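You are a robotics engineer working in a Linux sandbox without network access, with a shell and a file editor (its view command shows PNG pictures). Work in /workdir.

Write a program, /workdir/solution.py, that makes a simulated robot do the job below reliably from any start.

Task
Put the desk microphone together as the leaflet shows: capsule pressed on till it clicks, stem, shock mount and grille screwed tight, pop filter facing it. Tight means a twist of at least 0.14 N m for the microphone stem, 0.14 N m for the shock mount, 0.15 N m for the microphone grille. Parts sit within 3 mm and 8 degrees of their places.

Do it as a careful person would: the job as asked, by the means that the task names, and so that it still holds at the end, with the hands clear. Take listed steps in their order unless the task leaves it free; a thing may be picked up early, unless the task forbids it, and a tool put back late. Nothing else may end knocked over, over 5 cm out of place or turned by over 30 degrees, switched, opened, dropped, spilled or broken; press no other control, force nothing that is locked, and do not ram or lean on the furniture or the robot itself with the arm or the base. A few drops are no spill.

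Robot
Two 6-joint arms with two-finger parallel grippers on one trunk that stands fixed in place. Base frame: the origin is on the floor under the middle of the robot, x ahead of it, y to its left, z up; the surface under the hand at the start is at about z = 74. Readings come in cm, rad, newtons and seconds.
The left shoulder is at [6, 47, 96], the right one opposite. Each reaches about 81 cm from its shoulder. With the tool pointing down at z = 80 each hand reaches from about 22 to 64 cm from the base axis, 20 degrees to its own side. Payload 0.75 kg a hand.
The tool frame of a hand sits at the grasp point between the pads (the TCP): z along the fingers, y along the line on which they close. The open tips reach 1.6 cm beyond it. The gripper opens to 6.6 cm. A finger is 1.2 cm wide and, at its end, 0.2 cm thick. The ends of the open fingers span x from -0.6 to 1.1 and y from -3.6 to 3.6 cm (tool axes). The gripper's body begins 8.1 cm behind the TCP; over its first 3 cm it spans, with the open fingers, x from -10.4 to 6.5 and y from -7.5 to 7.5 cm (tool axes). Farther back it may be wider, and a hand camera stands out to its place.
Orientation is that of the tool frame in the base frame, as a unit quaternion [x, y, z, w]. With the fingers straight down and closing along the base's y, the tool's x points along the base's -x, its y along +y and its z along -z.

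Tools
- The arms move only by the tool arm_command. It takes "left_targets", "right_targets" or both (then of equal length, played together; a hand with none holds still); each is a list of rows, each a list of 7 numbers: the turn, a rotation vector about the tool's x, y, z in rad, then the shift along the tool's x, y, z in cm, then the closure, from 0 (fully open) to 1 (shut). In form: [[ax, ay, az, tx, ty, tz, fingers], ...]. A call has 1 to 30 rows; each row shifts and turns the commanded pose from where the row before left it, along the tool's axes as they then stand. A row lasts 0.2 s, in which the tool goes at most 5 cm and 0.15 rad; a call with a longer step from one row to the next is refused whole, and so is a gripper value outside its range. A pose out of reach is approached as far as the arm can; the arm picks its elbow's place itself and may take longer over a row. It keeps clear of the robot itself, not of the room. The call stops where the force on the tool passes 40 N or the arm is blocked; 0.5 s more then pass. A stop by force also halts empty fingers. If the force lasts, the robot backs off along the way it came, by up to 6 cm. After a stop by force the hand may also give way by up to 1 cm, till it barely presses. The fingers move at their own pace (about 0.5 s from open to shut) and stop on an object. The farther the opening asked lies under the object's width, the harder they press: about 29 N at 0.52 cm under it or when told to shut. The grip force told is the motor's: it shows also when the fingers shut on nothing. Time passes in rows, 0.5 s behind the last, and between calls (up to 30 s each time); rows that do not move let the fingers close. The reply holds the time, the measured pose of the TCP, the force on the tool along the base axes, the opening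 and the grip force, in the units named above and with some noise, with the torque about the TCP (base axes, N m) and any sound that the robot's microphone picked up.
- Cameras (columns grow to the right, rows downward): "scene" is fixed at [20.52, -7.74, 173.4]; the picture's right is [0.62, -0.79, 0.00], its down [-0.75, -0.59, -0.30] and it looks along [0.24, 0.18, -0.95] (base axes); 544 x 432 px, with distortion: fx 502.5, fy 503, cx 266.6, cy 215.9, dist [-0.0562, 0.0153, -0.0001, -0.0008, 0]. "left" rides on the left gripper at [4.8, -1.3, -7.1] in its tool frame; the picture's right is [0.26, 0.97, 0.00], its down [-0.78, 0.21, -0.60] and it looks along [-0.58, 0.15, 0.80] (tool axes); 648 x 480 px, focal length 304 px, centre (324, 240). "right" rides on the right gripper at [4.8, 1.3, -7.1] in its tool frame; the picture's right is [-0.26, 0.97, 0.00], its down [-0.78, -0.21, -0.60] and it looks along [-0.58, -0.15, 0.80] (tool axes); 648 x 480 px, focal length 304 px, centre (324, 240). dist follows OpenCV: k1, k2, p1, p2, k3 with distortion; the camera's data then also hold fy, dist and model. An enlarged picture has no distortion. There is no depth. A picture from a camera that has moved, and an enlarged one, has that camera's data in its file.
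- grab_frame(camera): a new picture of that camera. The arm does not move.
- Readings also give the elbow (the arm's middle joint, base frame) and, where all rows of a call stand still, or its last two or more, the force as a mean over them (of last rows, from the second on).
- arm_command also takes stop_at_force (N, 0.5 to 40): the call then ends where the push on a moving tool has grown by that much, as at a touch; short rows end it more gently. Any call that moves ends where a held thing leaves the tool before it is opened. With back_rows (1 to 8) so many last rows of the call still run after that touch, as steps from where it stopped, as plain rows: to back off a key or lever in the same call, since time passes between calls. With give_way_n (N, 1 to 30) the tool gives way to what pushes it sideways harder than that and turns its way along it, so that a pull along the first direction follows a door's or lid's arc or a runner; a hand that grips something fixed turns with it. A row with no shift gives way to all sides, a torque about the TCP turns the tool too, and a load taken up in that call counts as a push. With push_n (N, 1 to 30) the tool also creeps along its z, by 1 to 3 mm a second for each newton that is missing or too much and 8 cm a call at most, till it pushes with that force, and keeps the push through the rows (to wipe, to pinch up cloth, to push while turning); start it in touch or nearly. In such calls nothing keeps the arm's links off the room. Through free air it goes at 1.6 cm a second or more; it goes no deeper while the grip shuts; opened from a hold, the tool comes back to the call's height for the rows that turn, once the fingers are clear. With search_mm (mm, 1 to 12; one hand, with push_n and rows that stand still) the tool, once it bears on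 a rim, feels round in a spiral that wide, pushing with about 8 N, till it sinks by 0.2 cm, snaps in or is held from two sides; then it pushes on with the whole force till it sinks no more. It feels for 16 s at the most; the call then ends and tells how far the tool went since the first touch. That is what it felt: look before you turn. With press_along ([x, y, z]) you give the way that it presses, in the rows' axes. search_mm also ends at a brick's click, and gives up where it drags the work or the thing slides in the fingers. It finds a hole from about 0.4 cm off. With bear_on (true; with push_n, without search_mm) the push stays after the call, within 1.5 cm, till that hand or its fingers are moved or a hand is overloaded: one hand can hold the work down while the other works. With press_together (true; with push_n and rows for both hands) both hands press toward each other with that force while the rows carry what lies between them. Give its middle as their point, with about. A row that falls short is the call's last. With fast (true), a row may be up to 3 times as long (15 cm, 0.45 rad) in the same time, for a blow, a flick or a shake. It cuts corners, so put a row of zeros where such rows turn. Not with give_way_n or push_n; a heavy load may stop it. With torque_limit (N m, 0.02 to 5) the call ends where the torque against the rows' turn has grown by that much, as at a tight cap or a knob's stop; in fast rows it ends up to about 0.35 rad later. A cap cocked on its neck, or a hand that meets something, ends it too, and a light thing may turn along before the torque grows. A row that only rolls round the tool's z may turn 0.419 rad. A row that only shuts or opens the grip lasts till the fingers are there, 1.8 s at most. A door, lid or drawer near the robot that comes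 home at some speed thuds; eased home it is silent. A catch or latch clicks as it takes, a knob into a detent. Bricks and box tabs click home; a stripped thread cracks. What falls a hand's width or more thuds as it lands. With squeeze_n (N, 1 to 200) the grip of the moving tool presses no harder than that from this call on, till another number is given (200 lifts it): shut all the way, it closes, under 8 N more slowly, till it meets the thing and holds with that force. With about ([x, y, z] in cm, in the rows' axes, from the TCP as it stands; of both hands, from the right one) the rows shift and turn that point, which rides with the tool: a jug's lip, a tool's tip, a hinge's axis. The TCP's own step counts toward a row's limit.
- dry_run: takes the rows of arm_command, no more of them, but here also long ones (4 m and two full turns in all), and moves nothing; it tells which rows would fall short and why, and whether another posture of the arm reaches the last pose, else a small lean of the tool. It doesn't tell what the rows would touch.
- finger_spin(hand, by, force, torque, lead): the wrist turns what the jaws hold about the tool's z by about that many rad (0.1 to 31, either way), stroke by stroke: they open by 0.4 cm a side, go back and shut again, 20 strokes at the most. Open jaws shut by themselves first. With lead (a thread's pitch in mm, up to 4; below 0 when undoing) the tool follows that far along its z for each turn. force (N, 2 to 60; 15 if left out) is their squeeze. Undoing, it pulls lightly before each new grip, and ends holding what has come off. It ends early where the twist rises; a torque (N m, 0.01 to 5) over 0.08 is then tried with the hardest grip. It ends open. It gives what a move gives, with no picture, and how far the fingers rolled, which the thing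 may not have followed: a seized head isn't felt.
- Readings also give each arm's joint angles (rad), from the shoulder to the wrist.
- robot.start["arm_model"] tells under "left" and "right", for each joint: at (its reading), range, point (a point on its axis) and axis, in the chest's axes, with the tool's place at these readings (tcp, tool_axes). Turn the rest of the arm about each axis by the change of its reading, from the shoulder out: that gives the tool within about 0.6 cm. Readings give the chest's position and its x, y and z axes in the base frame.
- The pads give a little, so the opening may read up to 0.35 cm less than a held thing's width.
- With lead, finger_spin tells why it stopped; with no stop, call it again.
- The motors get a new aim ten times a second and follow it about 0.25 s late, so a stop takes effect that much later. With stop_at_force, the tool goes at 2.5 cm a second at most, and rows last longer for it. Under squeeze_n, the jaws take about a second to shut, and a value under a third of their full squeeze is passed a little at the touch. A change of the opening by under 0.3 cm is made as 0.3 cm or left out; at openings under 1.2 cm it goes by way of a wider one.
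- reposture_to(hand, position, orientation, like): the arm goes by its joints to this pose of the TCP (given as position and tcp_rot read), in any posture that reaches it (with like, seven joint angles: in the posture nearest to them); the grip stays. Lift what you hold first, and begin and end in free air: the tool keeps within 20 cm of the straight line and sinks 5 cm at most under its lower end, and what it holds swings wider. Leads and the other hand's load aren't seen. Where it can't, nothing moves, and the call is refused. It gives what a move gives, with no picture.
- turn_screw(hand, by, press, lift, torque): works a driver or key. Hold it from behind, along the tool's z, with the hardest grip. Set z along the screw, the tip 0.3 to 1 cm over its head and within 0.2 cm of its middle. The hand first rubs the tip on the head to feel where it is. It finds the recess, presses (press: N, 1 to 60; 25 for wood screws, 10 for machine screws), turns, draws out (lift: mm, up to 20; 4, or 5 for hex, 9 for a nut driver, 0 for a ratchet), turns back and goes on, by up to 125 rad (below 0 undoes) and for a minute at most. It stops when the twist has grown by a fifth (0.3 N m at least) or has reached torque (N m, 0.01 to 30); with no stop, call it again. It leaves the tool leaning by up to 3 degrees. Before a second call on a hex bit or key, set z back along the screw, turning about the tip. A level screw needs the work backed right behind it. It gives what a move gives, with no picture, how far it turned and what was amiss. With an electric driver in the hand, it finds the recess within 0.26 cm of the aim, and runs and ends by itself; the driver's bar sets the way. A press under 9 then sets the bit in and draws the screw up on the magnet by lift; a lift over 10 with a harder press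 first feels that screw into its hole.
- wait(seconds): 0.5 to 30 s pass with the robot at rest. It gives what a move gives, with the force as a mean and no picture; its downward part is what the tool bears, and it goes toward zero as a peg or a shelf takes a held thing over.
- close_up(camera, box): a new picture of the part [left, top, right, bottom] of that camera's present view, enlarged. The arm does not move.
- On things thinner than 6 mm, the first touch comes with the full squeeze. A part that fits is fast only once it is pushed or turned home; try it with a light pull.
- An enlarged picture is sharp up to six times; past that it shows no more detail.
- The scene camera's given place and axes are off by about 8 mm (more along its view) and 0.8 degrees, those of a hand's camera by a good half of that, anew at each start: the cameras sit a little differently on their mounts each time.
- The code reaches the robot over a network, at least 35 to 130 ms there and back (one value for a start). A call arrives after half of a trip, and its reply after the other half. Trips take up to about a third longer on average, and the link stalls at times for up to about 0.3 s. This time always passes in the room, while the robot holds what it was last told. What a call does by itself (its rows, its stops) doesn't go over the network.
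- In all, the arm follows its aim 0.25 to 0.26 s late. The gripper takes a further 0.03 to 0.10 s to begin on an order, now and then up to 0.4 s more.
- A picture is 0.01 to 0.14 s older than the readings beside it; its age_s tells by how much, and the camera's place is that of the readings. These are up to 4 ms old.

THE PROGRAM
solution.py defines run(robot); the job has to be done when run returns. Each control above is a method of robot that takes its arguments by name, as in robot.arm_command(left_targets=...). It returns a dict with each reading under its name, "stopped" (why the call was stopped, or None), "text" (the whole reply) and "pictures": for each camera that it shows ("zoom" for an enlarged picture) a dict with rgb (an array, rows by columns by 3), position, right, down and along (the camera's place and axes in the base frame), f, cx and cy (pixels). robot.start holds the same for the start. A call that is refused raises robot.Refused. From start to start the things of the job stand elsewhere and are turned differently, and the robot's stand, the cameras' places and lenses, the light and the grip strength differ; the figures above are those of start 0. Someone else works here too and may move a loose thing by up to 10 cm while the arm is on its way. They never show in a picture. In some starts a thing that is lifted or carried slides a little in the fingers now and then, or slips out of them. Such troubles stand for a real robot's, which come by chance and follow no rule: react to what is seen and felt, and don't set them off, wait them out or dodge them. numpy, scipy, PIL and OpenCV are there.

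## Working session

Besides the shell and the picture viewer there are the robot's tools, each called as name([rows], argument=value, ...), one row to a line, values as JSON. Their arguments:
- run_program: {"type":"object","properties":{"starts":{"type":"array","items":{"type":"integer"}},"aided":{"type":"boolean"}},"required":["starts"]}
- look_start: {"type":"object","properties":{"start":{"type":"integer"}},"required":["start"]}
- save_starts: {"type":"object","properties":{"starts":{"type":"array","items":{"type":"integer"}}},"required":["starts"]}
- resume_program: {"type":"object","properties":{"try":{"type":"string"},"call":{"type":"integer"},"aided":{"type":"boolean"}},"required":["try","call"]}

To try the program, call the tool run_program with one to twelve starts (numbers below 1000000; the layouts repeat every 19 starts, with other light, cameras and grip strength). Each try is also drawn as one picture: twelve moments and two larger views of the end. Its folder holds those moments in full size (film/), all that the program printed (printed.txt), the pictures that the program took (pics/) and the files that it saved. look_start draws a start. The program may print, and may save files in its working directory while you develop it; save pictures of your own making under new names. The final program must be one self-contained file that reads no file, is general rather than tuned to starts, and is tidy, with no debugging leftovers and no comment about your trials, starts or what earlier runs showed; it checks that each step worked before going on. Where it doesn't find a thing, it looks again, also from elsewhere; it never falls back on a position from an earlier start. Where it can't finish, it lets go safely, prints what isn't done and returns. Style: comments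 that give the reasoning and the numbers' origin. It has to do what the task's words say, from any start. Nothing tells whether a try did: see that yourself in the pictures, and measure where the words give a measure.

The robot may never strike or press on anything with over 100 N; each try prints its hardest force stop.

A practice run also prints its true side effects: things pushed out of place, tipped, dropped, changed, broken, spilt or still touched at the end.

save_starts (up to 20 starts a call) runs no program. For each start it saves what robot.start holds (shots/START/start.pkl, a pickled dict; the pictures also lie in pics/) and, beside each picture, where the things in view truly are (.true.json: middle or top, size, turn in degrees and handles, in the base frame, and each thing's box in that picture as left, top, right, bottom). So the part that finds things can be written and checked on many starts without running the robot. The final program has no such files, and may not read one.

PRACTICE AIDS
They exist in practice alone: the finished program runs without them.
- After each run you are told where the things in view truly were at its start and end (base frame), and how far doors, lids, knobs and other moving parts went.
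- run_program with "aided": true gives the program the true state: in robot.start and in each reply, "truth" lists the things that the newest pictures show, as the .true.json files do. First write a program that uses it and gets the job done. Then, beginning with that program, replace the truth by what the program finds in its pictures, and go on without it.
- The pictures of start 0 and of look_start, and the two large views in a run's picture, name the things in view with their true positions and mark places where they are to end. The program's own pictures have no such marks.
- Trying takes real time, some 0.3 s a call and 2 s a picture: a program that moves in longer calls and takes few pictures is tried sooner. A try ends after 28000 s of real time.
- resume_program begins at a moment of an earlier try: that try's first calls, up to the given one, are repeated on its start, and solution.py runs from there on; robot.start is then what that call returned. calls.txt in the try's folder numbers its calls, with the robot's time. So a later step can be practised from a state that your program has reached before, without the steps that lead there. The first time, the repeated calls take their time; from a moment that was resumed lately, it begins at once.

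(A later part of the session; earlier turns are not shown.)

```bash
cd /workdir; ls; wc -l src/*.py tmp/*.py dev/*.py; cat src/a_head.py src/b_shapes.py
```

```text
dev
last.sh
mont.py
pics
runs
shots
solution.py
src
start0
tmp
   91 src/a_head.py
   99 src/b_shapes.py
  173 src/c_vision.py
  220 src/d_arm.py
   92 src/gather.py
   27 tmp/cal.py
   37 tmp/cal2.py
   18 tmp/cal3.py
   24 tmp/fing.py
   28 tmp/fing2.py
   73 tmp/geo.py
   18 tmp/glob1.py
   36 tmp/glob2.py
   37 tmp/glob3.py
   29 tmp/lib.py
   14 tmp/rect.py
   67 tmp/sfm.py
    8 tmp/t.py
   55 dev/base0.py
  130 dev/core1.py
   18 dev/exp1.py
   13 dev/exp2.py
   35 dev/help1.py
   22 dev/kin0.py
   66 dev/vis0.py
 1430 total
"""Put the desk microphone together, in the leaflet's order.

The scene camera finds the parts. Each arm then calibrates itself on pictures of the base, because its
readings are off by degrees and the joints take a part from about 0.15 cm only. The base is slid to where
the right hand can stand upright over it. Each part is then fetched, measured in the fingers, felt onto
its seat, screwed or pressed home, and looked at again.

Units: cm, rad, N. A pose is a 4 x 4 matrix in the base frame.
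"""
import functools
import itertools

import cv2
import numpy as np
from scipy.ndimage import distance_transform_edt
from scipy.optimize import least_squares
from scipy.spatial import ConvexHull
from scipy.spatial.transform import Rotation

TABLE = 74.0
X, Y, UP = np.eye(3)
DEG = np.pi / 180


class Trouble(Exception):
    """A step did not go as planned; the caller looks again and retries."""


# ---------------------------------------------------------------- poses

def shift(vector):
    T = np.eye(4)
    T[:3, 3] = vector
    return T


def turn(vector):
    T = np.eye(4)
    T[:3, :3] = cv2.Rodrigues(np.asarray(vector, float))[0]
    return T


def inverse(T):
    return np.block([[T[:3, :3].T, -T[:3, :3].T @ T[:3, 3:]], [T[3:]]])


def apply(T, points):
    return np.asarray(points, float) @ T[:3, :3].T + T[:3, 3]


def placed(T, position):
    """The orientation of T at another position."""
    return shift(position - T[:3, 3]) @ T


def difference(A, B):
    """Turn (about A's origin) and shift that take pose A to pose B, in base axes."""
    return np.r_[Rotation.from_matrix(B[:3, :3] @ A[:3, :3].T).as_rotvec(), B[:3, 3] - A[:3, 3]]


def nudged(T, change):
    """The reverse of difference."""
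    return placed(turn(change[:3]) @ T, T[:3, 3] + change[3:])


def aligning(a, b):
    """The least turn that takes direction a to direction b."""
    axis = np.cross(a, b)
    return turn(axis / (norm(axis) + 1e-12) * np.arctan2(norm(axis), a @ b))


def norm(vectors):
    return np.linalg.norm(vectors, axis=-1)


def bearing(vector):
    return np.arctan2(vector[1], vector[0])


def wrapped(angle, period=2 * np.pi):
    return (angle + period / 2) % period - period / 2


def hand_pose(heading, lean=0.0):
    """Fingers down with the tool's -x along heading, then leaning toward it (which lowers the camera)."""
    return turn(UP * heading) @ turn(Y * (np.pi - lean))


def grid(xs, ys):
    return np.stack(np.meshgrid(xs, ys, [0.0], indexing="ij"), -1).reshape(-1, 3)


# ---------------------------------------------------------------- shapes

class Solid:
    """A convex piece of a thing, with what is needed to draw its edges and to hide others."""

    def __init__(self, corners):
        self.corners = np.asarray(corners, float)
        hull = ConvexHull(self.corners)
        planes = hull.equations
        self.planes = np.unique(planes.round(5), axis=0)
        face, side = np.nonzero(hull.neighbors > np.arange(len(planes))[:, None])
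        faces = planes[np.c_[face, hull.neighbors[face, side]]]
        ends = hull.simplices[face[:, None], (side[:, None] + [1, 2]) % 3]
        bend = (faces[:, 0, :3] * faces[:, 1, :3]).sum(1)
        real = bend < 0.99999
        self.edges, self.faces = self.corners[ends[real]], faces[real]
        self.sharp = bend[real] < 0.8  # flatter bends are facets of a round face and don't show

    def hides(self, eye, points):
        """Which points lie behind this solid; it is shrunk a little so as not to hide its own edges."""
        normals, offsets = self.planes[:, :3], self.planes[:, 3] + 0.02
        a, b = normals @ eye + offsets, points @ normals.T + offsets
        crossing = a / (a - b + 1e-12)
        enters = np.where((a > 0) & (b < 0), crossing, 0).max(1)
        leaves = np.where((a < 0) & (b > 0), crossing, 1).min(1)
        return ~((a > 0) & (b >= 0)).any(1) & (enters < leaves)


def lathe(profile, y=0.0):
    angles = np.arange(32) * np.pi / 16
    return Solid([(r * np.cos(a), y + r * np.sin(a), z) for r, z in profile for a in angles])


def rod(radius, low, high, y=0.0):
    return lathe([(radius, low), (radius, high)], y)


def dome(radius, low, high):
    return [(radius * np.cos(a), low + (high - low) * np.sin(a)) for a in np.linspace(0, np.pi / 2, 7)]


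def slab(half_x, half_y, levels, radius=0.0, y=0.0):
    """A block with upright edges rounded to radius; each level is (inset, height)."""
    return Solid([(sx * (half_x - radius - inset + radius * np.cos(a)),
                   y + sy * (half_y - radius - inset + radius * np.sin(a)), z)
                  for inset, z in levels for a in np.linspace(0, np.pi / 2, 7) for sx in (-1, 1) for sy in (-1, 1)])


def square_peg(low, high, y=0.0):
    return slab(0.4, 0.4, [(0, low), (0, high - 0.2), (0.1, high)], y=y)


def disc(radius, half):
    angles = np.arange(48) * np.pi / 24
    return Solid([(radius * np.cos(a), y, 6 + radius * np.sin(a)) for a in angles for y in (-half, half)])


def outline(solids, eye, spacing):
    """Points along the edges that show from eye, and the edges' directions there."""
    points, directions = [], []
    for solid in solids:
        front = solid.faces[..., :3] @ eye + solid.faces[..., 3] > 0
        edges = solid.edges[(front[:, 0] != front[:, 1]) | (solid.sharp & front.all(1))]
        spans = edges[:, 1] - edges[:, 0]
        run = np.r_[0, np.cumsum(norm(spans))]
        at = np.arange(spacing / 2, run[-1], spacing)
        k = np.searchsorted(run, at) - 1
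        directions.append(spans[k] / norm(spans[k])[:, None])
        points.append(edges[k, 0] + directions[-1] * (at - run[k])[:, None])
    points, directions = np.concatenate(points), np.concatenate(directions)
    seen = ~np.any([solid.hides(eye, points) for solid in solids], 0)
    return points[seen], directions[seen]


# All sizes were measured in enlarged pictures. A part's origin is the middle of its underside.
STUD = np.array([0, 1.63, 0])  # the microphone's axis on the base
PEG = np.array([0, -5.0, 0])  # the post's axis on the base
SHAPES = {
    "base": [slab(5.5, 7.15, [(0, 0), (0, 0.98), (0.04, 1.06), (0.12, 1.1)], 2.2),
             lathe([(1.8, 1.1), (1.4, 2.05)], STUD[1]),
             lathe([(0.38, 2.05), (0.38, 3.05), (0.31, 3.15)], STUD[1]), square_peg(1.1, 2.5, PEG[1])],
    "stem": [rod(1.35, 0, 1.3), rod(0.95, 1.3, 3.6), lathe([(0.35, 3.6), (0.35, 4.5), (0.28, 4.6)])],
    "mount": [rod(1.5, 0, 1.47), rod(2.45, 1.47, 4.4), rod(2.9, 2.8, 3.4), rod(2.14, 4.4, 4.41)],
    "body": [rod(2.1, 0, 5.5), rod(2.1, 5.5, 5.9), rod(2.1, 5.9, 7.75), lathe([(1.73, 7.75), (1.73, 8.2), (1.62, 8.4)]),
             lathe([(0.28, 8.4), (0.28, 8.95), (0.2, 9.15)])],
    "capsule": [lathe([(1.05, 0), (1.05, 1.6), (0.9, 1.8)])],
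    "grille": [rod(2.1, 0, 3.42), lathe(dome(2.1, 3.42, 4.4))],
    "foam": [lathe([(2.85, 0)] + dome(2.85, 3.78, 5.6))],
    "post": [slab(0.9, 0.9, [(0, 0), (0, 2.16)]), rod(0.6, 2.16, 9.84), rod(0.82, 9.84, 10.22), square_peg(10.22, 11.7)],
    "filter": [slab(0.9, 0.9, [(0, 0), (0, 2.1)]), disc(4, 0.45), disc(3.47, 0.46)],
    "board": [slab(8, 3, [(0, 0), (0, 1.2)])],
}

# One finger, from its pad outward (y): a wedge that widens from the tip toward the gripper's body.
FINGER = [(0.1, 0, 1.6), (1.1, 0, 1.6), (0.1, 0.2, 1.6), (1.1, 0.2, 1.6), (-1.7, 0, -3), (2.1, 0, -3), (-1.7, 2, -3),
          (3.3, 2, -3), (-2.8, 0, -8), (2.8, 0, -8), (-2.8, 2.4, -8), (3.3, 2.4, -8)]
FINGERS = {side: Solid(np.array(FINGER) * [1, side, 1]) for side in (-1, 1)}
```

```bash
cd /workdir; cat src/c_vision.py
```

```text
# ---------------------------------------------------------------- pictures

def camera_pose(data):
    T = shift(data["position"])
    T[:3, :3] = Rotation.from_matrix(np.c_[data["right"], data["down"], data["along"]]).as_matrix()
    return T


def dimness(colours):
    """A gain that lifts edges on dark parts to about the strength of those on bright ones."""
    return 8 / np.sqrt(colours.mean(-1) + 4)


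class Picture:
    """A pinhole picture, its camera's pose, and the solids (with their poses) known to be in the way."""

    def __init__(self, data, pose, blockers=()):
        self.rgb, self.pose, self.blockers = data["rgb"], pose, list(blockers)
        self.focal, self.centre = data["f"], np.array([data["cx"], data["cy"]])
        self.size = np.array(self.rgb.shape[1::-1])
        self.smooth = cv2.GaussianBlur(self.rgb.astype("f4"), (0, 0), 1.0)

    @property
    def eye(self):
        return self.pose[:3, 3]

    def slopes(self):
        """The gradient of each colour, across and down."""
        slopes = np.stack([cv2.Sobel(self.smooth, -1, *order) / 8 for order in ((1, 0), (0, 1))], -1)
        return slopes * dimness(self.smooth)[..., None, None]

    def project(self, points):
        local = (points - self.eye) @ self.pose[:3, :3]
        return self.focal * local[..., :2] / np.maximum(local[..., 2:], 0.1) + self.centre

    def ray(self, pixel):
        return self.pose[:3, :3] @ np.r_[(pixel - self.centre) / self.focal, 1]

    def scale(self, point):
        """Pixels per cm at that point."""
        return self.focal / norm(point - self.eye)

    def inside(self, pixels, border=3):
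        return ((pixels > border) & (pixels < self.size - 1 - border)).all(-1)

    def lookup(self, image, pixels):
        pixels = np.clip(pixels + 0.5, 0, self.size - 1).astype(int)
        return image[pixels[..., 1], pixels[..., 0]]

    def blocked(self, points, blockers):
        hidden = np.zeros(len(points), bool)
        for solid, T in blockers:
            back = inverse(T)
            hidden |= solid.hides(apply(back, self.eye), apply(back, points))
        return hidden

    def outline(self, solids, T, spacing):
        """The visible edge points of a shape at pose T, their pixels and the edges' normals in the picture."""
        points, directions = outline(solids, apply(inverse(T), self.eye), spacing)
        points = apply(T, points)
        pixels = self.project(points)
        along = self.project(points + 0.01 * directions @ T[:3, :3].T) - pixels
        normals = along[:, ::-1] * [1, -1] / (norm(along)[:, None] + 1e-9)
        seen = self.inside(pixels) & ~self.blocked(points, self.blockers)
        return points[seen], pixels[seen], normals[seen]

    def edges(self, pixels, normals, spread):
        """How far along each normal (px) the likeliest edge lies, and a weight from its strength."""
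        reach = int(3 * spread) + 2
        steps = np.arange(-reach - 1, reach + 2)
        line = pixels[:, None] + normals[:, None] * steps[:, None]
        aside = (normals[:, ::-1] * [1, -1])[:, None]
        profile = sum(cv2.remap(self.smooth, (line + k * aside).astype("f4"), None, cv2.INTER_LINEAR,
                                borderMode=cv2.BORDER_REPLICATE) for k in (-1.5, 0, 1.5)) / 3
        slope = norm(profile[:, 2:] - profile[:, :-2]) / 2
        before, here, after = slope[:, :-2], slope[:, 1:-1], slope[:, 2:]
        strength = here * dimness(profile[:, 2:-2])
        peaks = (here >= after) & (here > before) & (strength > 1.5)  # the grain stays under 1.5
        merit = peaks * np.sqrt(strength) * np.exp(-0.5 * (steps[2:-2] / spread) ** 2)
        best = np.arange(len(pixels)), merit.argmax(1)
        a, b, c = before[best], here[best], after[best]
        found = merit[best] > 0.3
        offsets = steps[2:-2][best[1]] + 0.5 * (a - c) / (a - 2 * b + c - 1e-9)
        return np.where(found, offsets, 0), found * np.minimum(strength[best] / 8, 1)


class Fit:
    """The pose near a guess at which a shape's edges lie best on a picture's.

    sigma tells how far the guess may be off: three turns, then three shifts, along the axes of frame.
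    reach (cm) is how far off an edge is looked for at first. quality is the share of the visible outline
    that ends within a pixel of an edge, and information the inverse covariance that the picture gives.
    """

    def __init__(self, picture, solids, guess, sigma, reach=0.4, frame=np.eye(4)):
        axes = np.kron(np.eye(2), frame[:3, :3])
        prior = axes @ np.diag(1 / np.square(sigma)) @ axes.T
        scale = picture.scale(guess[:3, 3])
        self.pose, self.quality, self.information = guess, 0.0, np.zeros((6, 6))
        for spread in np.geomspace(max(reach * scale, 2), 1.5, 7):
            points, pixels, normals = picture.outline(solids, self.pose, 4 / scale)
            if len(points) < 10:
                return
            offsets, strengths = picture.edges(pixels, normals, spread)
            motions = [np.cross(axis, points - self.pose[:3, 3]) for axis in np.eye(3)] + list(np.eye(3))
            J = np.array([((picture.project(points + 1e-3 * m) - pixels) * normals).sum(1) / 1e-3 for m in motions]).T
            change, gone = np.zeros(6), difference(guess, self.pose)
            for _ in range(4):
                misses = offsets - J @ change
                weights = strengths / (1 + (2 * misses / spread) ** 2) ** 2 / spread ** 2
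                self.information = J.T @ (J * weights[:, None])
                change = np.linalg.solve(self.information + prior, J.T @ (weights * offsets) - prior @ gone)
            self.pose = nudged(self.pose, change)
        self.quality = np.mean((abs(misses) < 1) & (strengths > 0.2))


def sighted(picture, solids, guess, span):
    """The guess, swung about the camera to where the shape's outline matches best within span (rad).

    This is for a camera whose aim is not yet known: its error moves and rolls the whole picture.
    """
    _, pixels, normals = picture.outline(solids, guess, 6 / picture.scale(guess[:3, 3]))
    if len(pixels) < 20:
        return guess
    steps = np.arange(-span * picture.focal, span * picture.focal, 2.5)
    moves, middle, matches = grid(steps, steps)[:, :2], pixels.mean(0), []
    for roll, size in itertools.product(np.arange(-span / 2, span / 2 + 0.01, 0.04), (0.95, 1, 1.05)):
        tried = (pixels - middle) @ about(2, roll)[:2, :2].T * size + middle + moves[:, None]
        scores = np.minimum(norm(np.einsum("mpcd,pd->mpc", picture.lookup(picture.slopes, tried), normals)), 10).mean(1)
        matches.append((scores.max(), roll, scores.argmax()))
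    _, roll, best = max(matches)
    ray = picture.ray(middle) / norm(picture.ray(middle))
    swing = aligning(ray, picture.ray(middle + moves[best])) @ turn(ray * roll)
    return shift(picture.eye) @ swing @ shift(-picture.eye) @ guess


class Calibration:
    """Sightings of the base by the hand cameras, and the arms' errors that explain them all."""

    # Expected sizes: the readings are "2 to 6 degrees" off, the cameras half a degree and half a cm.
    SIGMA = np.r_[0.04, 0.015, 0.015, 0.06, 0.04, 0.06, [0.01] * 3, [0.5] * 3]

    def __init__(self, arms):
        self.arms, self.guesses, self.bases, self.sightings = arms, [], [], []

    def new_place(self, base):
        """The base stands somewhere new, at about this pose."""
        self.guesses.append(base)
        self.bases.append(np.zeros(3))

    def base(self, index=-1, change=None):
        yaw, x, y = self.bases[index] if change is None else change
        return nudged(self.guesses[index], np.array([0, 0, yaw, x, y, 0]))

    def add(self, arm, picture, fit):
        axes = np.kron(np.eye(2), picture.pose[:3, :3])
        # Play in the joints adds about 0.1 degree and 0.1 cm to what the picture leaves open.
        covariance = np.linalg.inv(axes.T @ fit.information @ axes) + np.diag([0.002 ** 2] * 3 + [0.1 ** 2] * 3)
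        self.sightings.append((self.arms.index(arm), arm.q - arm.errors[:6], inverse(picture.pose) @ fit.pose,
                               np.linalg.inv(np.linalg.cholesky(covariance)), len(self.bases) - 1))
        x = least_squares(self.misfit, np.r_[self.arms[0].errors, self.arms[1].errors, np.ravel(self.bases)],
                          loss="soft_l1", f_scale=2, x_scale="jac", ftol=1e-4).x
        self.arms[0].errors, self.arms[1].errors, self.bases = x[:12], x[12:24], list(x[24:].reshape(-1, 3))

    def misfit(self, x):
        errors, changes = x[:24].reshape(2, 12), x[24:].reshape(-1, 3)
        bases = [self.base(k, change) for k, change in enumerate(changes)]
        misses = [weight @ difference(seen, inverse(self.arms[k].camera(q, errors[k])) @ bases[place])
                  for k, q, seen, weight, place in self.sightings]
        return np.r_[np.ravel(misses), (errors / self.SIGMA).ravel(), (changes / [0.03, 1.5, 1.5]).ravel()]
```

```bash
cd /workdir; cat src/d_arm.py src/gather.py
```

```text
# ---------------------------------------------------------------- the arms

OPEN = 6.6
TIP = 1.6  # the fingertips lie this far beyond the TCP


def box_points(xs, ys, zs):
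    return np.array(list(itertools.product(xs, ys, zs)), float)


# Points on the gripper's rail, its camera and the block opposite, from the robot's description and pictures.
GRIPPER = np.r_[box_points([-2.8, 0, 2.8], np.linspace(-7.5, 7.5, 7), [-8.1]), box_points([4, 6.5], [-2.5, 0, 2.5], [-7, -9.5]),
                box_points([-10.4, -7, -4], [-3.5, 0, 3.5], [-10.2]), box_points([-10.4], [-3.5, 0, 3.5], [-14])]
FINGER_POINTS = np.r_[FINGER, (np.array(FINGER[:8]) + FINGER[4:]) / 2]
LINK_RADIUS = 4.5


def about(axis, angles):
    """Rotation matrices about y (axis 1) or z (axis 2), for one angle or many."""
    R = np.zeros(np.shape(angles) + (3, 3))
    i, j = (axis + 1) % 3, (axis + 2) % 3
    R[..., axis, axis] = 1
    R[..., i, i] = R[..., j, j] = np.cos(angles)
    R[..., j, i] = np.sin(angles)
    R[..., i, j] = -np.sin(angles)
    return R


class Chain:
    """An arm's geometry: shoulder swing and lift, elbow, and a ball wrist (twist, bend, roll).

    The left arm reads its swing, twist and roll the other way round; here both count like the right.
    """

    JOINTS = [0, 1, 3, 4, 5, 6]  # the readings' third joint is fixed

    def __init__(self, model, chest):
        points = np.array(model["point"]) + chest
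        self.shoulder = points[1]
        upper = points[3] - points[1]
        self.lengths = norm(np.array([upper, points[5] - points[3], model["tcp"] + chest - points[5]]))
        self.kink = np.arccos(upper[2] / self.lengths[0]) - model["at"][1]
        self.signs = np.where([1, 0, 0, 1, 0, 1], model["axis"][0][2], 1)
        self.limits = np.array(model["range"])[self.JOINTS].T

    def links(self, q):
        """The elbow's and the wrist's places and the tool's pose, for one set of angles or many."""
        q = np.moveaxis(q, -1, 0)
        swing = about(2, q[0])
        forearm = swing @ about(1, q[1] + q[2])
        elbow = self.shoulder + self.lengths[0] * (swing @ about(1, q[1] + self.kink))[..., 2]
        wrist = elbow + self.lengths[1] * forearm[..., 2]
        T = np.zeros(q.shape[1:] + (4, 4)) + np.eye(4)
        T[..., :3, :3] = forearm @ about(2, q[3]) @ about(1, q[4]) @ about(2, q[5])
        T[..., :3, 3] = wrist + self.lengths[2] * T[..., :3, 2]
        return elbow, wrist, T

    def tool(self, q):
        return self.links(q)[2]

    def to_wrist(self, T):
        return T[:3, 3] - self.lengths[2] * T[:3, 2] - self.shoulder

    def spare(self, T):
        """How much farther the arm could stretch at that tool pose."""
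        return self.lengths[:2].sum() - norm(self.to_wrist(T))

    def angles(self, T):
        """The joint angles for a tool pose (stretching as far as it goes), with the forearm twisted least."""
        wrist, (upper, fore, _) = self.to_wrist(T), self.lengths
        elbow = np.arccos(np.clip((wrist @ wrist - upper ** 2 - fore ** 2) / (2 * upper * fore), -1, 1))
        lift = np.arctan2(norm(wrist[:2]), wrist[2]) - np.arctan2(fore * np.sin(elbow), upper + fore * np.cos(elbow))
        R = (about(2, bearing(wrist)) @ about(1, lift + elbow)).T @ T[:3, :3]
        twist = wrapped(bearing(R[:, 2]), np.pi)
        R = about(2, twist).T @ R
        return np.array([bearing(wrist), lift - self.kink, elbow + self.kink, twist,
                         np.arctan2(R[0, 2], R[2, 2]), np.arctan2(R[1, 0], R[1, 1])])

    def reach(self, T, spare=1.5):
        """The joint angles for T if it leaves that much stretch and 0.2 rad in each joint, else None."""
        if self.spare(T) >= spare:
            q = self.angles(T)
            if (q > self.limits[0] + 0.2).all() and (q < self.limits[1] - 0.2).all():
                return q
        return None


class Arm:
    """One arm and its camera, moved in true poses: the readings corrected by the calibration."""

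    def __init__(self, robot, side):
        self.robot, self.side = robot, side
        self.readings = robot.start
        self.chain = Chain(robot.start["arm_model"][side], np.array(robot.start["chest position"]))
        self.mount = inverse(self.read_pose()) @ camera_pose(robot.start["pictures"][side])
        self.errors = np.zeros(12)  # the joints' zero errors, then the turn and shift of the camera on its mount
        self.slack = np.zeros(6)  # how far friction leaves each joint behind its command
        self.doubt = np.full(6, 10.0)  # the variance of that estimate
        self.gap = OPEN  # the opening asked for
        self.load = None  # the Load in the fingers

    def read(self, name):
        return self.readings[f"{self.side}_{name}"]

    def read_pose(self):
        return shift(self.read("position")) @ turn(Rotation.from_quat(self.read("tcp_rot")).as_rotvec())

    @property
    def q(self):
        """The true joint angles. The pose reads finer than the joints, except with the wrist straight."""
        coarse = np.array(self.read("joint angles"))[Chain.JOINTS] * self.chain.signs
        fine = self.chain.angles(self.read_pose())
        return (fine if abs(fine - coarse).max() < 0.02 else coarse) + self.errors[:6]

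    @property
    def pose(self):
        return self.chain.tool(self.q)

    def hull(self, q, gap):
        """Points that stand for the hand and forearm at these joint angles (one set or many), and their radii."""
        finger = FINGER_POINTS + Y * gap / 2
        hand = np.r_[finger, finger * [1, -1, 1], GRIPPER, box_points([0], [0], [-14, -17])]
        elbow, wrist, T = self.chain.links(q)
        forearm = wrist[..., None, :] + (elbow - wrist)[..., None, :] * np.linspace(0, 1, 7)[:, None]
        points = np.concatenate([hand @ np.swapaxes(T[..., :3, :3], -1, -2) + T[..., None, :3, 3], forearm], -2)
        return points, np.r_[np.zeros(len(hand) - 2), np.full(9, LINK_RADIUS)]

    def heading(self, point):
        return bearing(point - self.chain.shoulder)

    def camera(self, q_read, errors):
        """The camera's true pose at these joint readings, given these errors."""
        return self.chain.tool(q_read + errors[:6]) @ shift(errors[9:]) @ self.mount @ turn(errors[6:9])

    def look(self):
        data = self.robot.grab_frame(camera=self.side)["pictures"][self.side]
        blockers = [(solid, self.pose @ shift(Y * side * self.read("finger_gap") / 2)) for side, solid in FINGERS.items()]
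        return Picture(data, self.camera(self.q - self.errors[:6], self.errors), blockers)

    def send(self, steps, **options):
        """Run rows (turn and shift) with the present grip; tells why they were stopped, if they were."""
        rows = [[*map(float, step), 1 - self.gap / OPEN] for step in steps]
        for first in range(0, len(rows), 30):
            self.readings = self.robot.arm_command(**{f"{self.side}_targets": rows[first:first + 30]}, **options)
            if self.readings["stopped"]:
                self.slack, self.doubt = np.zeros(6), np.full(6, 10.0)  # a stop resets the command to the reading
                break
        return self.readings["stopped"]

    def lag(self, q):
        """Sag and friction band of each joint (rad). Both grow with the lever of the hand's weight; the
        factors are the command less the reading, over moves in both directions at several reaches."""
        elbow, _, T = self.chain.links(q)
        out = np.array([np.cos(q[0]), np.sin(q[0]), 0])
        levers = np.array([0, (T[:3, 3] - self.chain.shoulder) @ out, (T[:3, 3] - elbow) @ out, 0, 0, 0])
        return -1e-3 * levers * [0, 0.39, 0.28, 0, 0, 0], 1e-3 * (abs(levers) * [0, 0.285, 0.25, 0, 0, 0] + [2, 0, 0, 3, 4, 3])

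    def follow(self, path, touching=False, **options):
        """Go through these joint angles, one row each, leading every joint by its sag and friction."""
        start, slack, steps = self.q, self.slack, []
        command = self.chain.tool(start - self.errors[:6] + slack + self.lag(start)[0])
        for q in path:
            sag, band = self.lag(q)
            sense = np.clip((q - start) / 2e-3, -1, 1)
            slack = self.slack + abs(sense) * (np.sign(sense) * band - self.slack)
            change = difference(command, self.chain.tool(q - self.errors[:6] + slack + sag))
            count = int(max(norm(change[:3]) / 0.145, norm(change[3:]) / 4.8)) + 1  # a row's limits
            for _ in range(count):
                steps.append((change.reshape(2, 3) @ command[:3, :3]).ravel() / count)
                command = nudged(command, change / count)
        stopped = self.send(steps, **options)
        if not stopped:
            self.slack = q + slack - self.q
        if not stopped and not touching:
            # In free air a joint that moved trails by just its band; what is left over is an error of the estimate.
            moved = self.q - start
            seen = np.where((abs(moved) > 3e-3) & (moved * (q - start) > 0), np.sign(moved) * band,
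                            np.clip(self.slack, -band, band))
            self.doubt += 0.05 + (abs(q - start).max() / 0.1) ** 2
            gain = self.doubt / (self.doubt + 1) * (seen != self.slack)
            self.slack += gain * (seen - self.slack)
            self.doubt *= 1 - gain
        return stopped

    def line(self, goal, step=1.5):
        start = self.pose
        change = difference(start, goal)
        count = int(max(norm(change[:3]) / 0.1, norm(change[3:]) / step)) + 1
        return [self.chain.angles(nudged(start, change * k / count)) for k in range(1, count + 1)]

    def arc(self, corners):
        """Joint angles from corner to corner, spaced to 1.6 cm and 0.12 rad of the tool: a stretched arm
        that is driven faster trails so far that it counts as blocked."""
        path = []
        for a, b in zip(corners, corners[1:]):
            fine = np.linspace(a, b, 60)
            T = self.chain.tool(fine)
            turned = Rotation.from_matrix(T[1:, :3, :3] @ T[:-1, :3, :3].transpose(0, 2, 1)).magnitude()
            rows = np.r_[0, np.cumsum(np.maximum(norm(np.diff(T[:, :3, 3], axis=0)) / 1.6, turned / 0.12))]
            for share in np.interp(np.linspace(0, rows[-1], int(rows[-1]) + 2)[1:], rows, np.linspace(0, 1, 60)):
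                path.append(a + (b - a) * share)
        return path

    def move(self, goal, **options):
        return self.follow(self.line(goal), **options)

    def glide(self, goal, step=1.0):
        """A straight move in short calls, each aimed anew; it keeps within about 0.1 cm of the line."""
        start = self.pose
        change = difference(start, goal)
        count = int(norm(change[3:]) / step) + 1
        for k in range(1, count + 1):
            self.move(nudged(start, change * k / count))

    def fingers(self, gap):
        self.gap = min(gap, OPEN)
        self.send([np.zeros(6)])
        return self.read("finger_gap")


import pickle,time,os
np.set_printoptions(suppress=True,linewidth=200,precision=2)
LOG=open('log.txt','w')
def log(*a): print(*a,file=LOG,flush=True)
class Cell:
    def __init__(self, robot):
        self.robot = robot
        self.left, self.right = self.arms = Arm(robot, "left"), Arm(robot, "right")
        self.scene_pose = camera_pose(robot.start["pictures"]["scene"])
        self.sightings = []

    def overview(self):
        """One sharp picture of the work area, pieced together from enlargements of the scene camera's view."""
        data = self.robot.start["pictures"]["scene"]
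        whole = Picture(data, camera_pose(data))
        area = grid(np.arange(22, 78, 3), np.arange(-52, 46, 3)) + UP * TABLE
        zoom = 11 / whole.scale(area.mean(0))  # 11 px per cm shows the smallest part 23 px wide
        pixels = whole.project(np.r_[area, area + UP * 8])
        pixels = pixels[whole.inside(pixels)]
        low, tile = pixels.min(0), whole.size / zoom
        size = (np.ptp(pixels, axis=0) * zoom).astype(int)
        centre = (whole.centre - low) * zoom
        canvas = np.full((size[1], size[0], 3), 128, np.uint8)
        for index in np.unique((pixels - low) // (0.9 * tile), axis=0):
            corner = np.clip(low + (0.9 * index - 0.05) * tile, 0, whole.size - tile)
            box = [int(v) for v in (*corner, *(corner + tile))]
            piece = self.robot.close_up(camera="scene", box=box)["pictures"]["zoom"]
            k = whole.focal * zoom / piece["f"]
            cv2.warpAffine(piece["rgb"], np.c_[np.eye(2) * k, centre - k * np.array([piece["cx"], piece["cy"]])],
                           tuple(size.tolist()), canvas, borderMode=cv2.BORDER_TRANSPARENT)
        return Picture(dict(rgb=canvas, f=whole.focal * zoom, cx=centre[0], cy=centre[1]), self.scene_pose)

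def viewpoint(arm, target, heading, lean, roll, distance):
    aim = arm.mount[:3, :3] @ [0, -0.42, 1]
    T = hand_pose(heading, lean) @ turn(UP * roll) @ aligning(aim / norm(aim), UP)
    sight = hand_pose(heading, lean)[:3, 2]
    return placed(T, target - distance * sight - T[:3, :3] @ arm.mount[:3, 3])

def sight(picture, solids, guess):
    "search by turning the camera"
    points, pixels, normals = picture.outline(solids, guess, .5)
    gx, gy = (cv2.Sobel(picture.smooth, -1, a, b) / 8 for a, b in ((1, 0), (0, 1)))
    D = grid(np.arange(-60, 61, 2), np.arange(-60, 61, 2))[:, :2]; best=(-1,); c=pixels.mean(0)
    for a in (-.09,-.06, -.03, 0, .03, .06,.09):
        for k in (.95, 1, 1.05):
            q = (pixels - c) @ about(2, a)[:2, :2].T * k + c + D[:, None]
            sc = np.minimum(norm(picture.lookup(gx, q) * normals[:, :1] + picture.lookup(gy, q) * normals[:, 1:]), 10).mean(1)
            if sc.max() > best[0]: best = (sc.max(), D[sc.argmax()], a)
    r = picture.ray(c); r /= norm(r)
    Q = shift(picture.eye) @ aligning(r, picture.ray(c + best[1])) @ turn(r * best[2]) @ shift(-picture.eye)
    return Q @ guess

def truth_pose(t):
    T = turn(UP * t['yaw'] * DEG) @ turn(Y * t['tilt'] * DEG); return placed(T, t['centre'] - T[:3, 2] * t['size'][2] / 2)
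NAMES={'microphone base':'base','microphone stem':'stem','shock mount':'mount','microphone body':'body','microphone capsule':'capsule','microphone grille':'grille','foam windshield':'foam','pop filter post':'post','pop filter':'filter','peg board':'board'}
def run(robot):
    c = Cell(robot); out=[]
    def keep(tag,pic,arm=None):
        cv2.imwrite(f'k{len(out)}.png',pic.rgb[...,::-1]); out.append(dict(tag=tag,f=pic.focal,cx=pic.centre[0],cy=pic.centre[1],pose=pic.pose,side=arm and arm.side,q=arm and arm.q-arm.errors[:6],gap=arm and arm.read('finger_gap')))
    def home(arm):
        q=arm.chain.angles(placed(hand_pose(0), arm.chain.shoulder+[22,0,8]))
        eye=c.scene_pose[:3,3]; rays=grid(np.arange(26,72,4),np.arange(-38,38,4))+UP*TABLE-eye; rays/=norm(rays)[:,None]
        def hides(sw):
            P,r=arm.hull(q+[sw,0,0,0,0,0],OPEN); return (norm(np.cross(rays[:,None],P-eye))<r+3).any(1).sum()
        sw=min(np.radians([0,25,-25,50,-50,75,-75]),key=hides); log(arm.side,sw,hides(sw))
        arm.follow(arm.arc([arm.q,q,q+[sw,0,0,0,0,0]]))
    for arm in c.arms: home(arm)
    keep('scene',c.overview())
    truth={t['name']:t for t in robot.start['truth']+robot.grab_frame(camera='scene')['truth']}
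    P={NAMES[n]:truth_pose(t) for n,t in truth.items() if n in NAMES}; B=placed(P['base'],np.r_[P['base'][:2,3],74])
    for arm in c.arms:
        for k,roll in enumerate((0,70,140,100,30,-40,-110,-140,-70,0)):
            want=np.array([(0,25,-25)[k%3],(20,45)[k%2],(26,32,32,26)[k%4]]); opts=[]
            for side,lean,dist in itertools.product((-25,-12,0,12,25),range(10,61,5),(26,29,32,36,40)):
                T=viewpoint(arm,B[:3,3],arm.heading(B[:3,3])+side*DEG,lean*DEG,roll*DEG,dist); q=arm.chain.reach(T,2.5)
                low=apply(T,[(0,3.5,1.6),(0,-3.5,1.6),(6.5,0,-7),(-10.4,0,-10),(0,7.5,-8),(0,-7.5,-8)])
                if q is not None and q[4]>.35 and low[:,2].min()>91 and low[:,0].max()<63: opts.append((norm((np.array([side,lean,dist])-want)/[25,15,8]),q))
            if not opts: log('no view',arm.side,roll); continue
            q=min(opts,key=lambda o:o[0])[1]; s=arm.follow(arm.arc([arm.q,q])); 
            if s: log(s)
            keep('cal',arm.look(),arm)
        for n,T in P.items():
            if n in('base','board') or min(c.arms,key=lambda a:norm(a.chain.shoulder-T[:3,3])) is not arm: continue
            p=T[:3,3]+UP*SHAPES[n][-1].corners[:,2].max()*.6*T[2,2]
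            for lean in range(20,61,5):
                V=viewpoint(arm,p,arm.heading(p),lean*DEG,0,24); q=arm.chain.reach(V,2)
                if q is not None and V[2,3]>87: break
            else: continue
            arm.follow(arm.arc([arm.q,(arm.q+q)/2-[0,.12,0,0,0,0],q])); keep(n,arm.look(),arm)
        home(arm)
    pickle.dump(dict(pics=out,truth=truth,start={k:v for k,v in robot.start.items()}),open('data.pkl','wb'))
```

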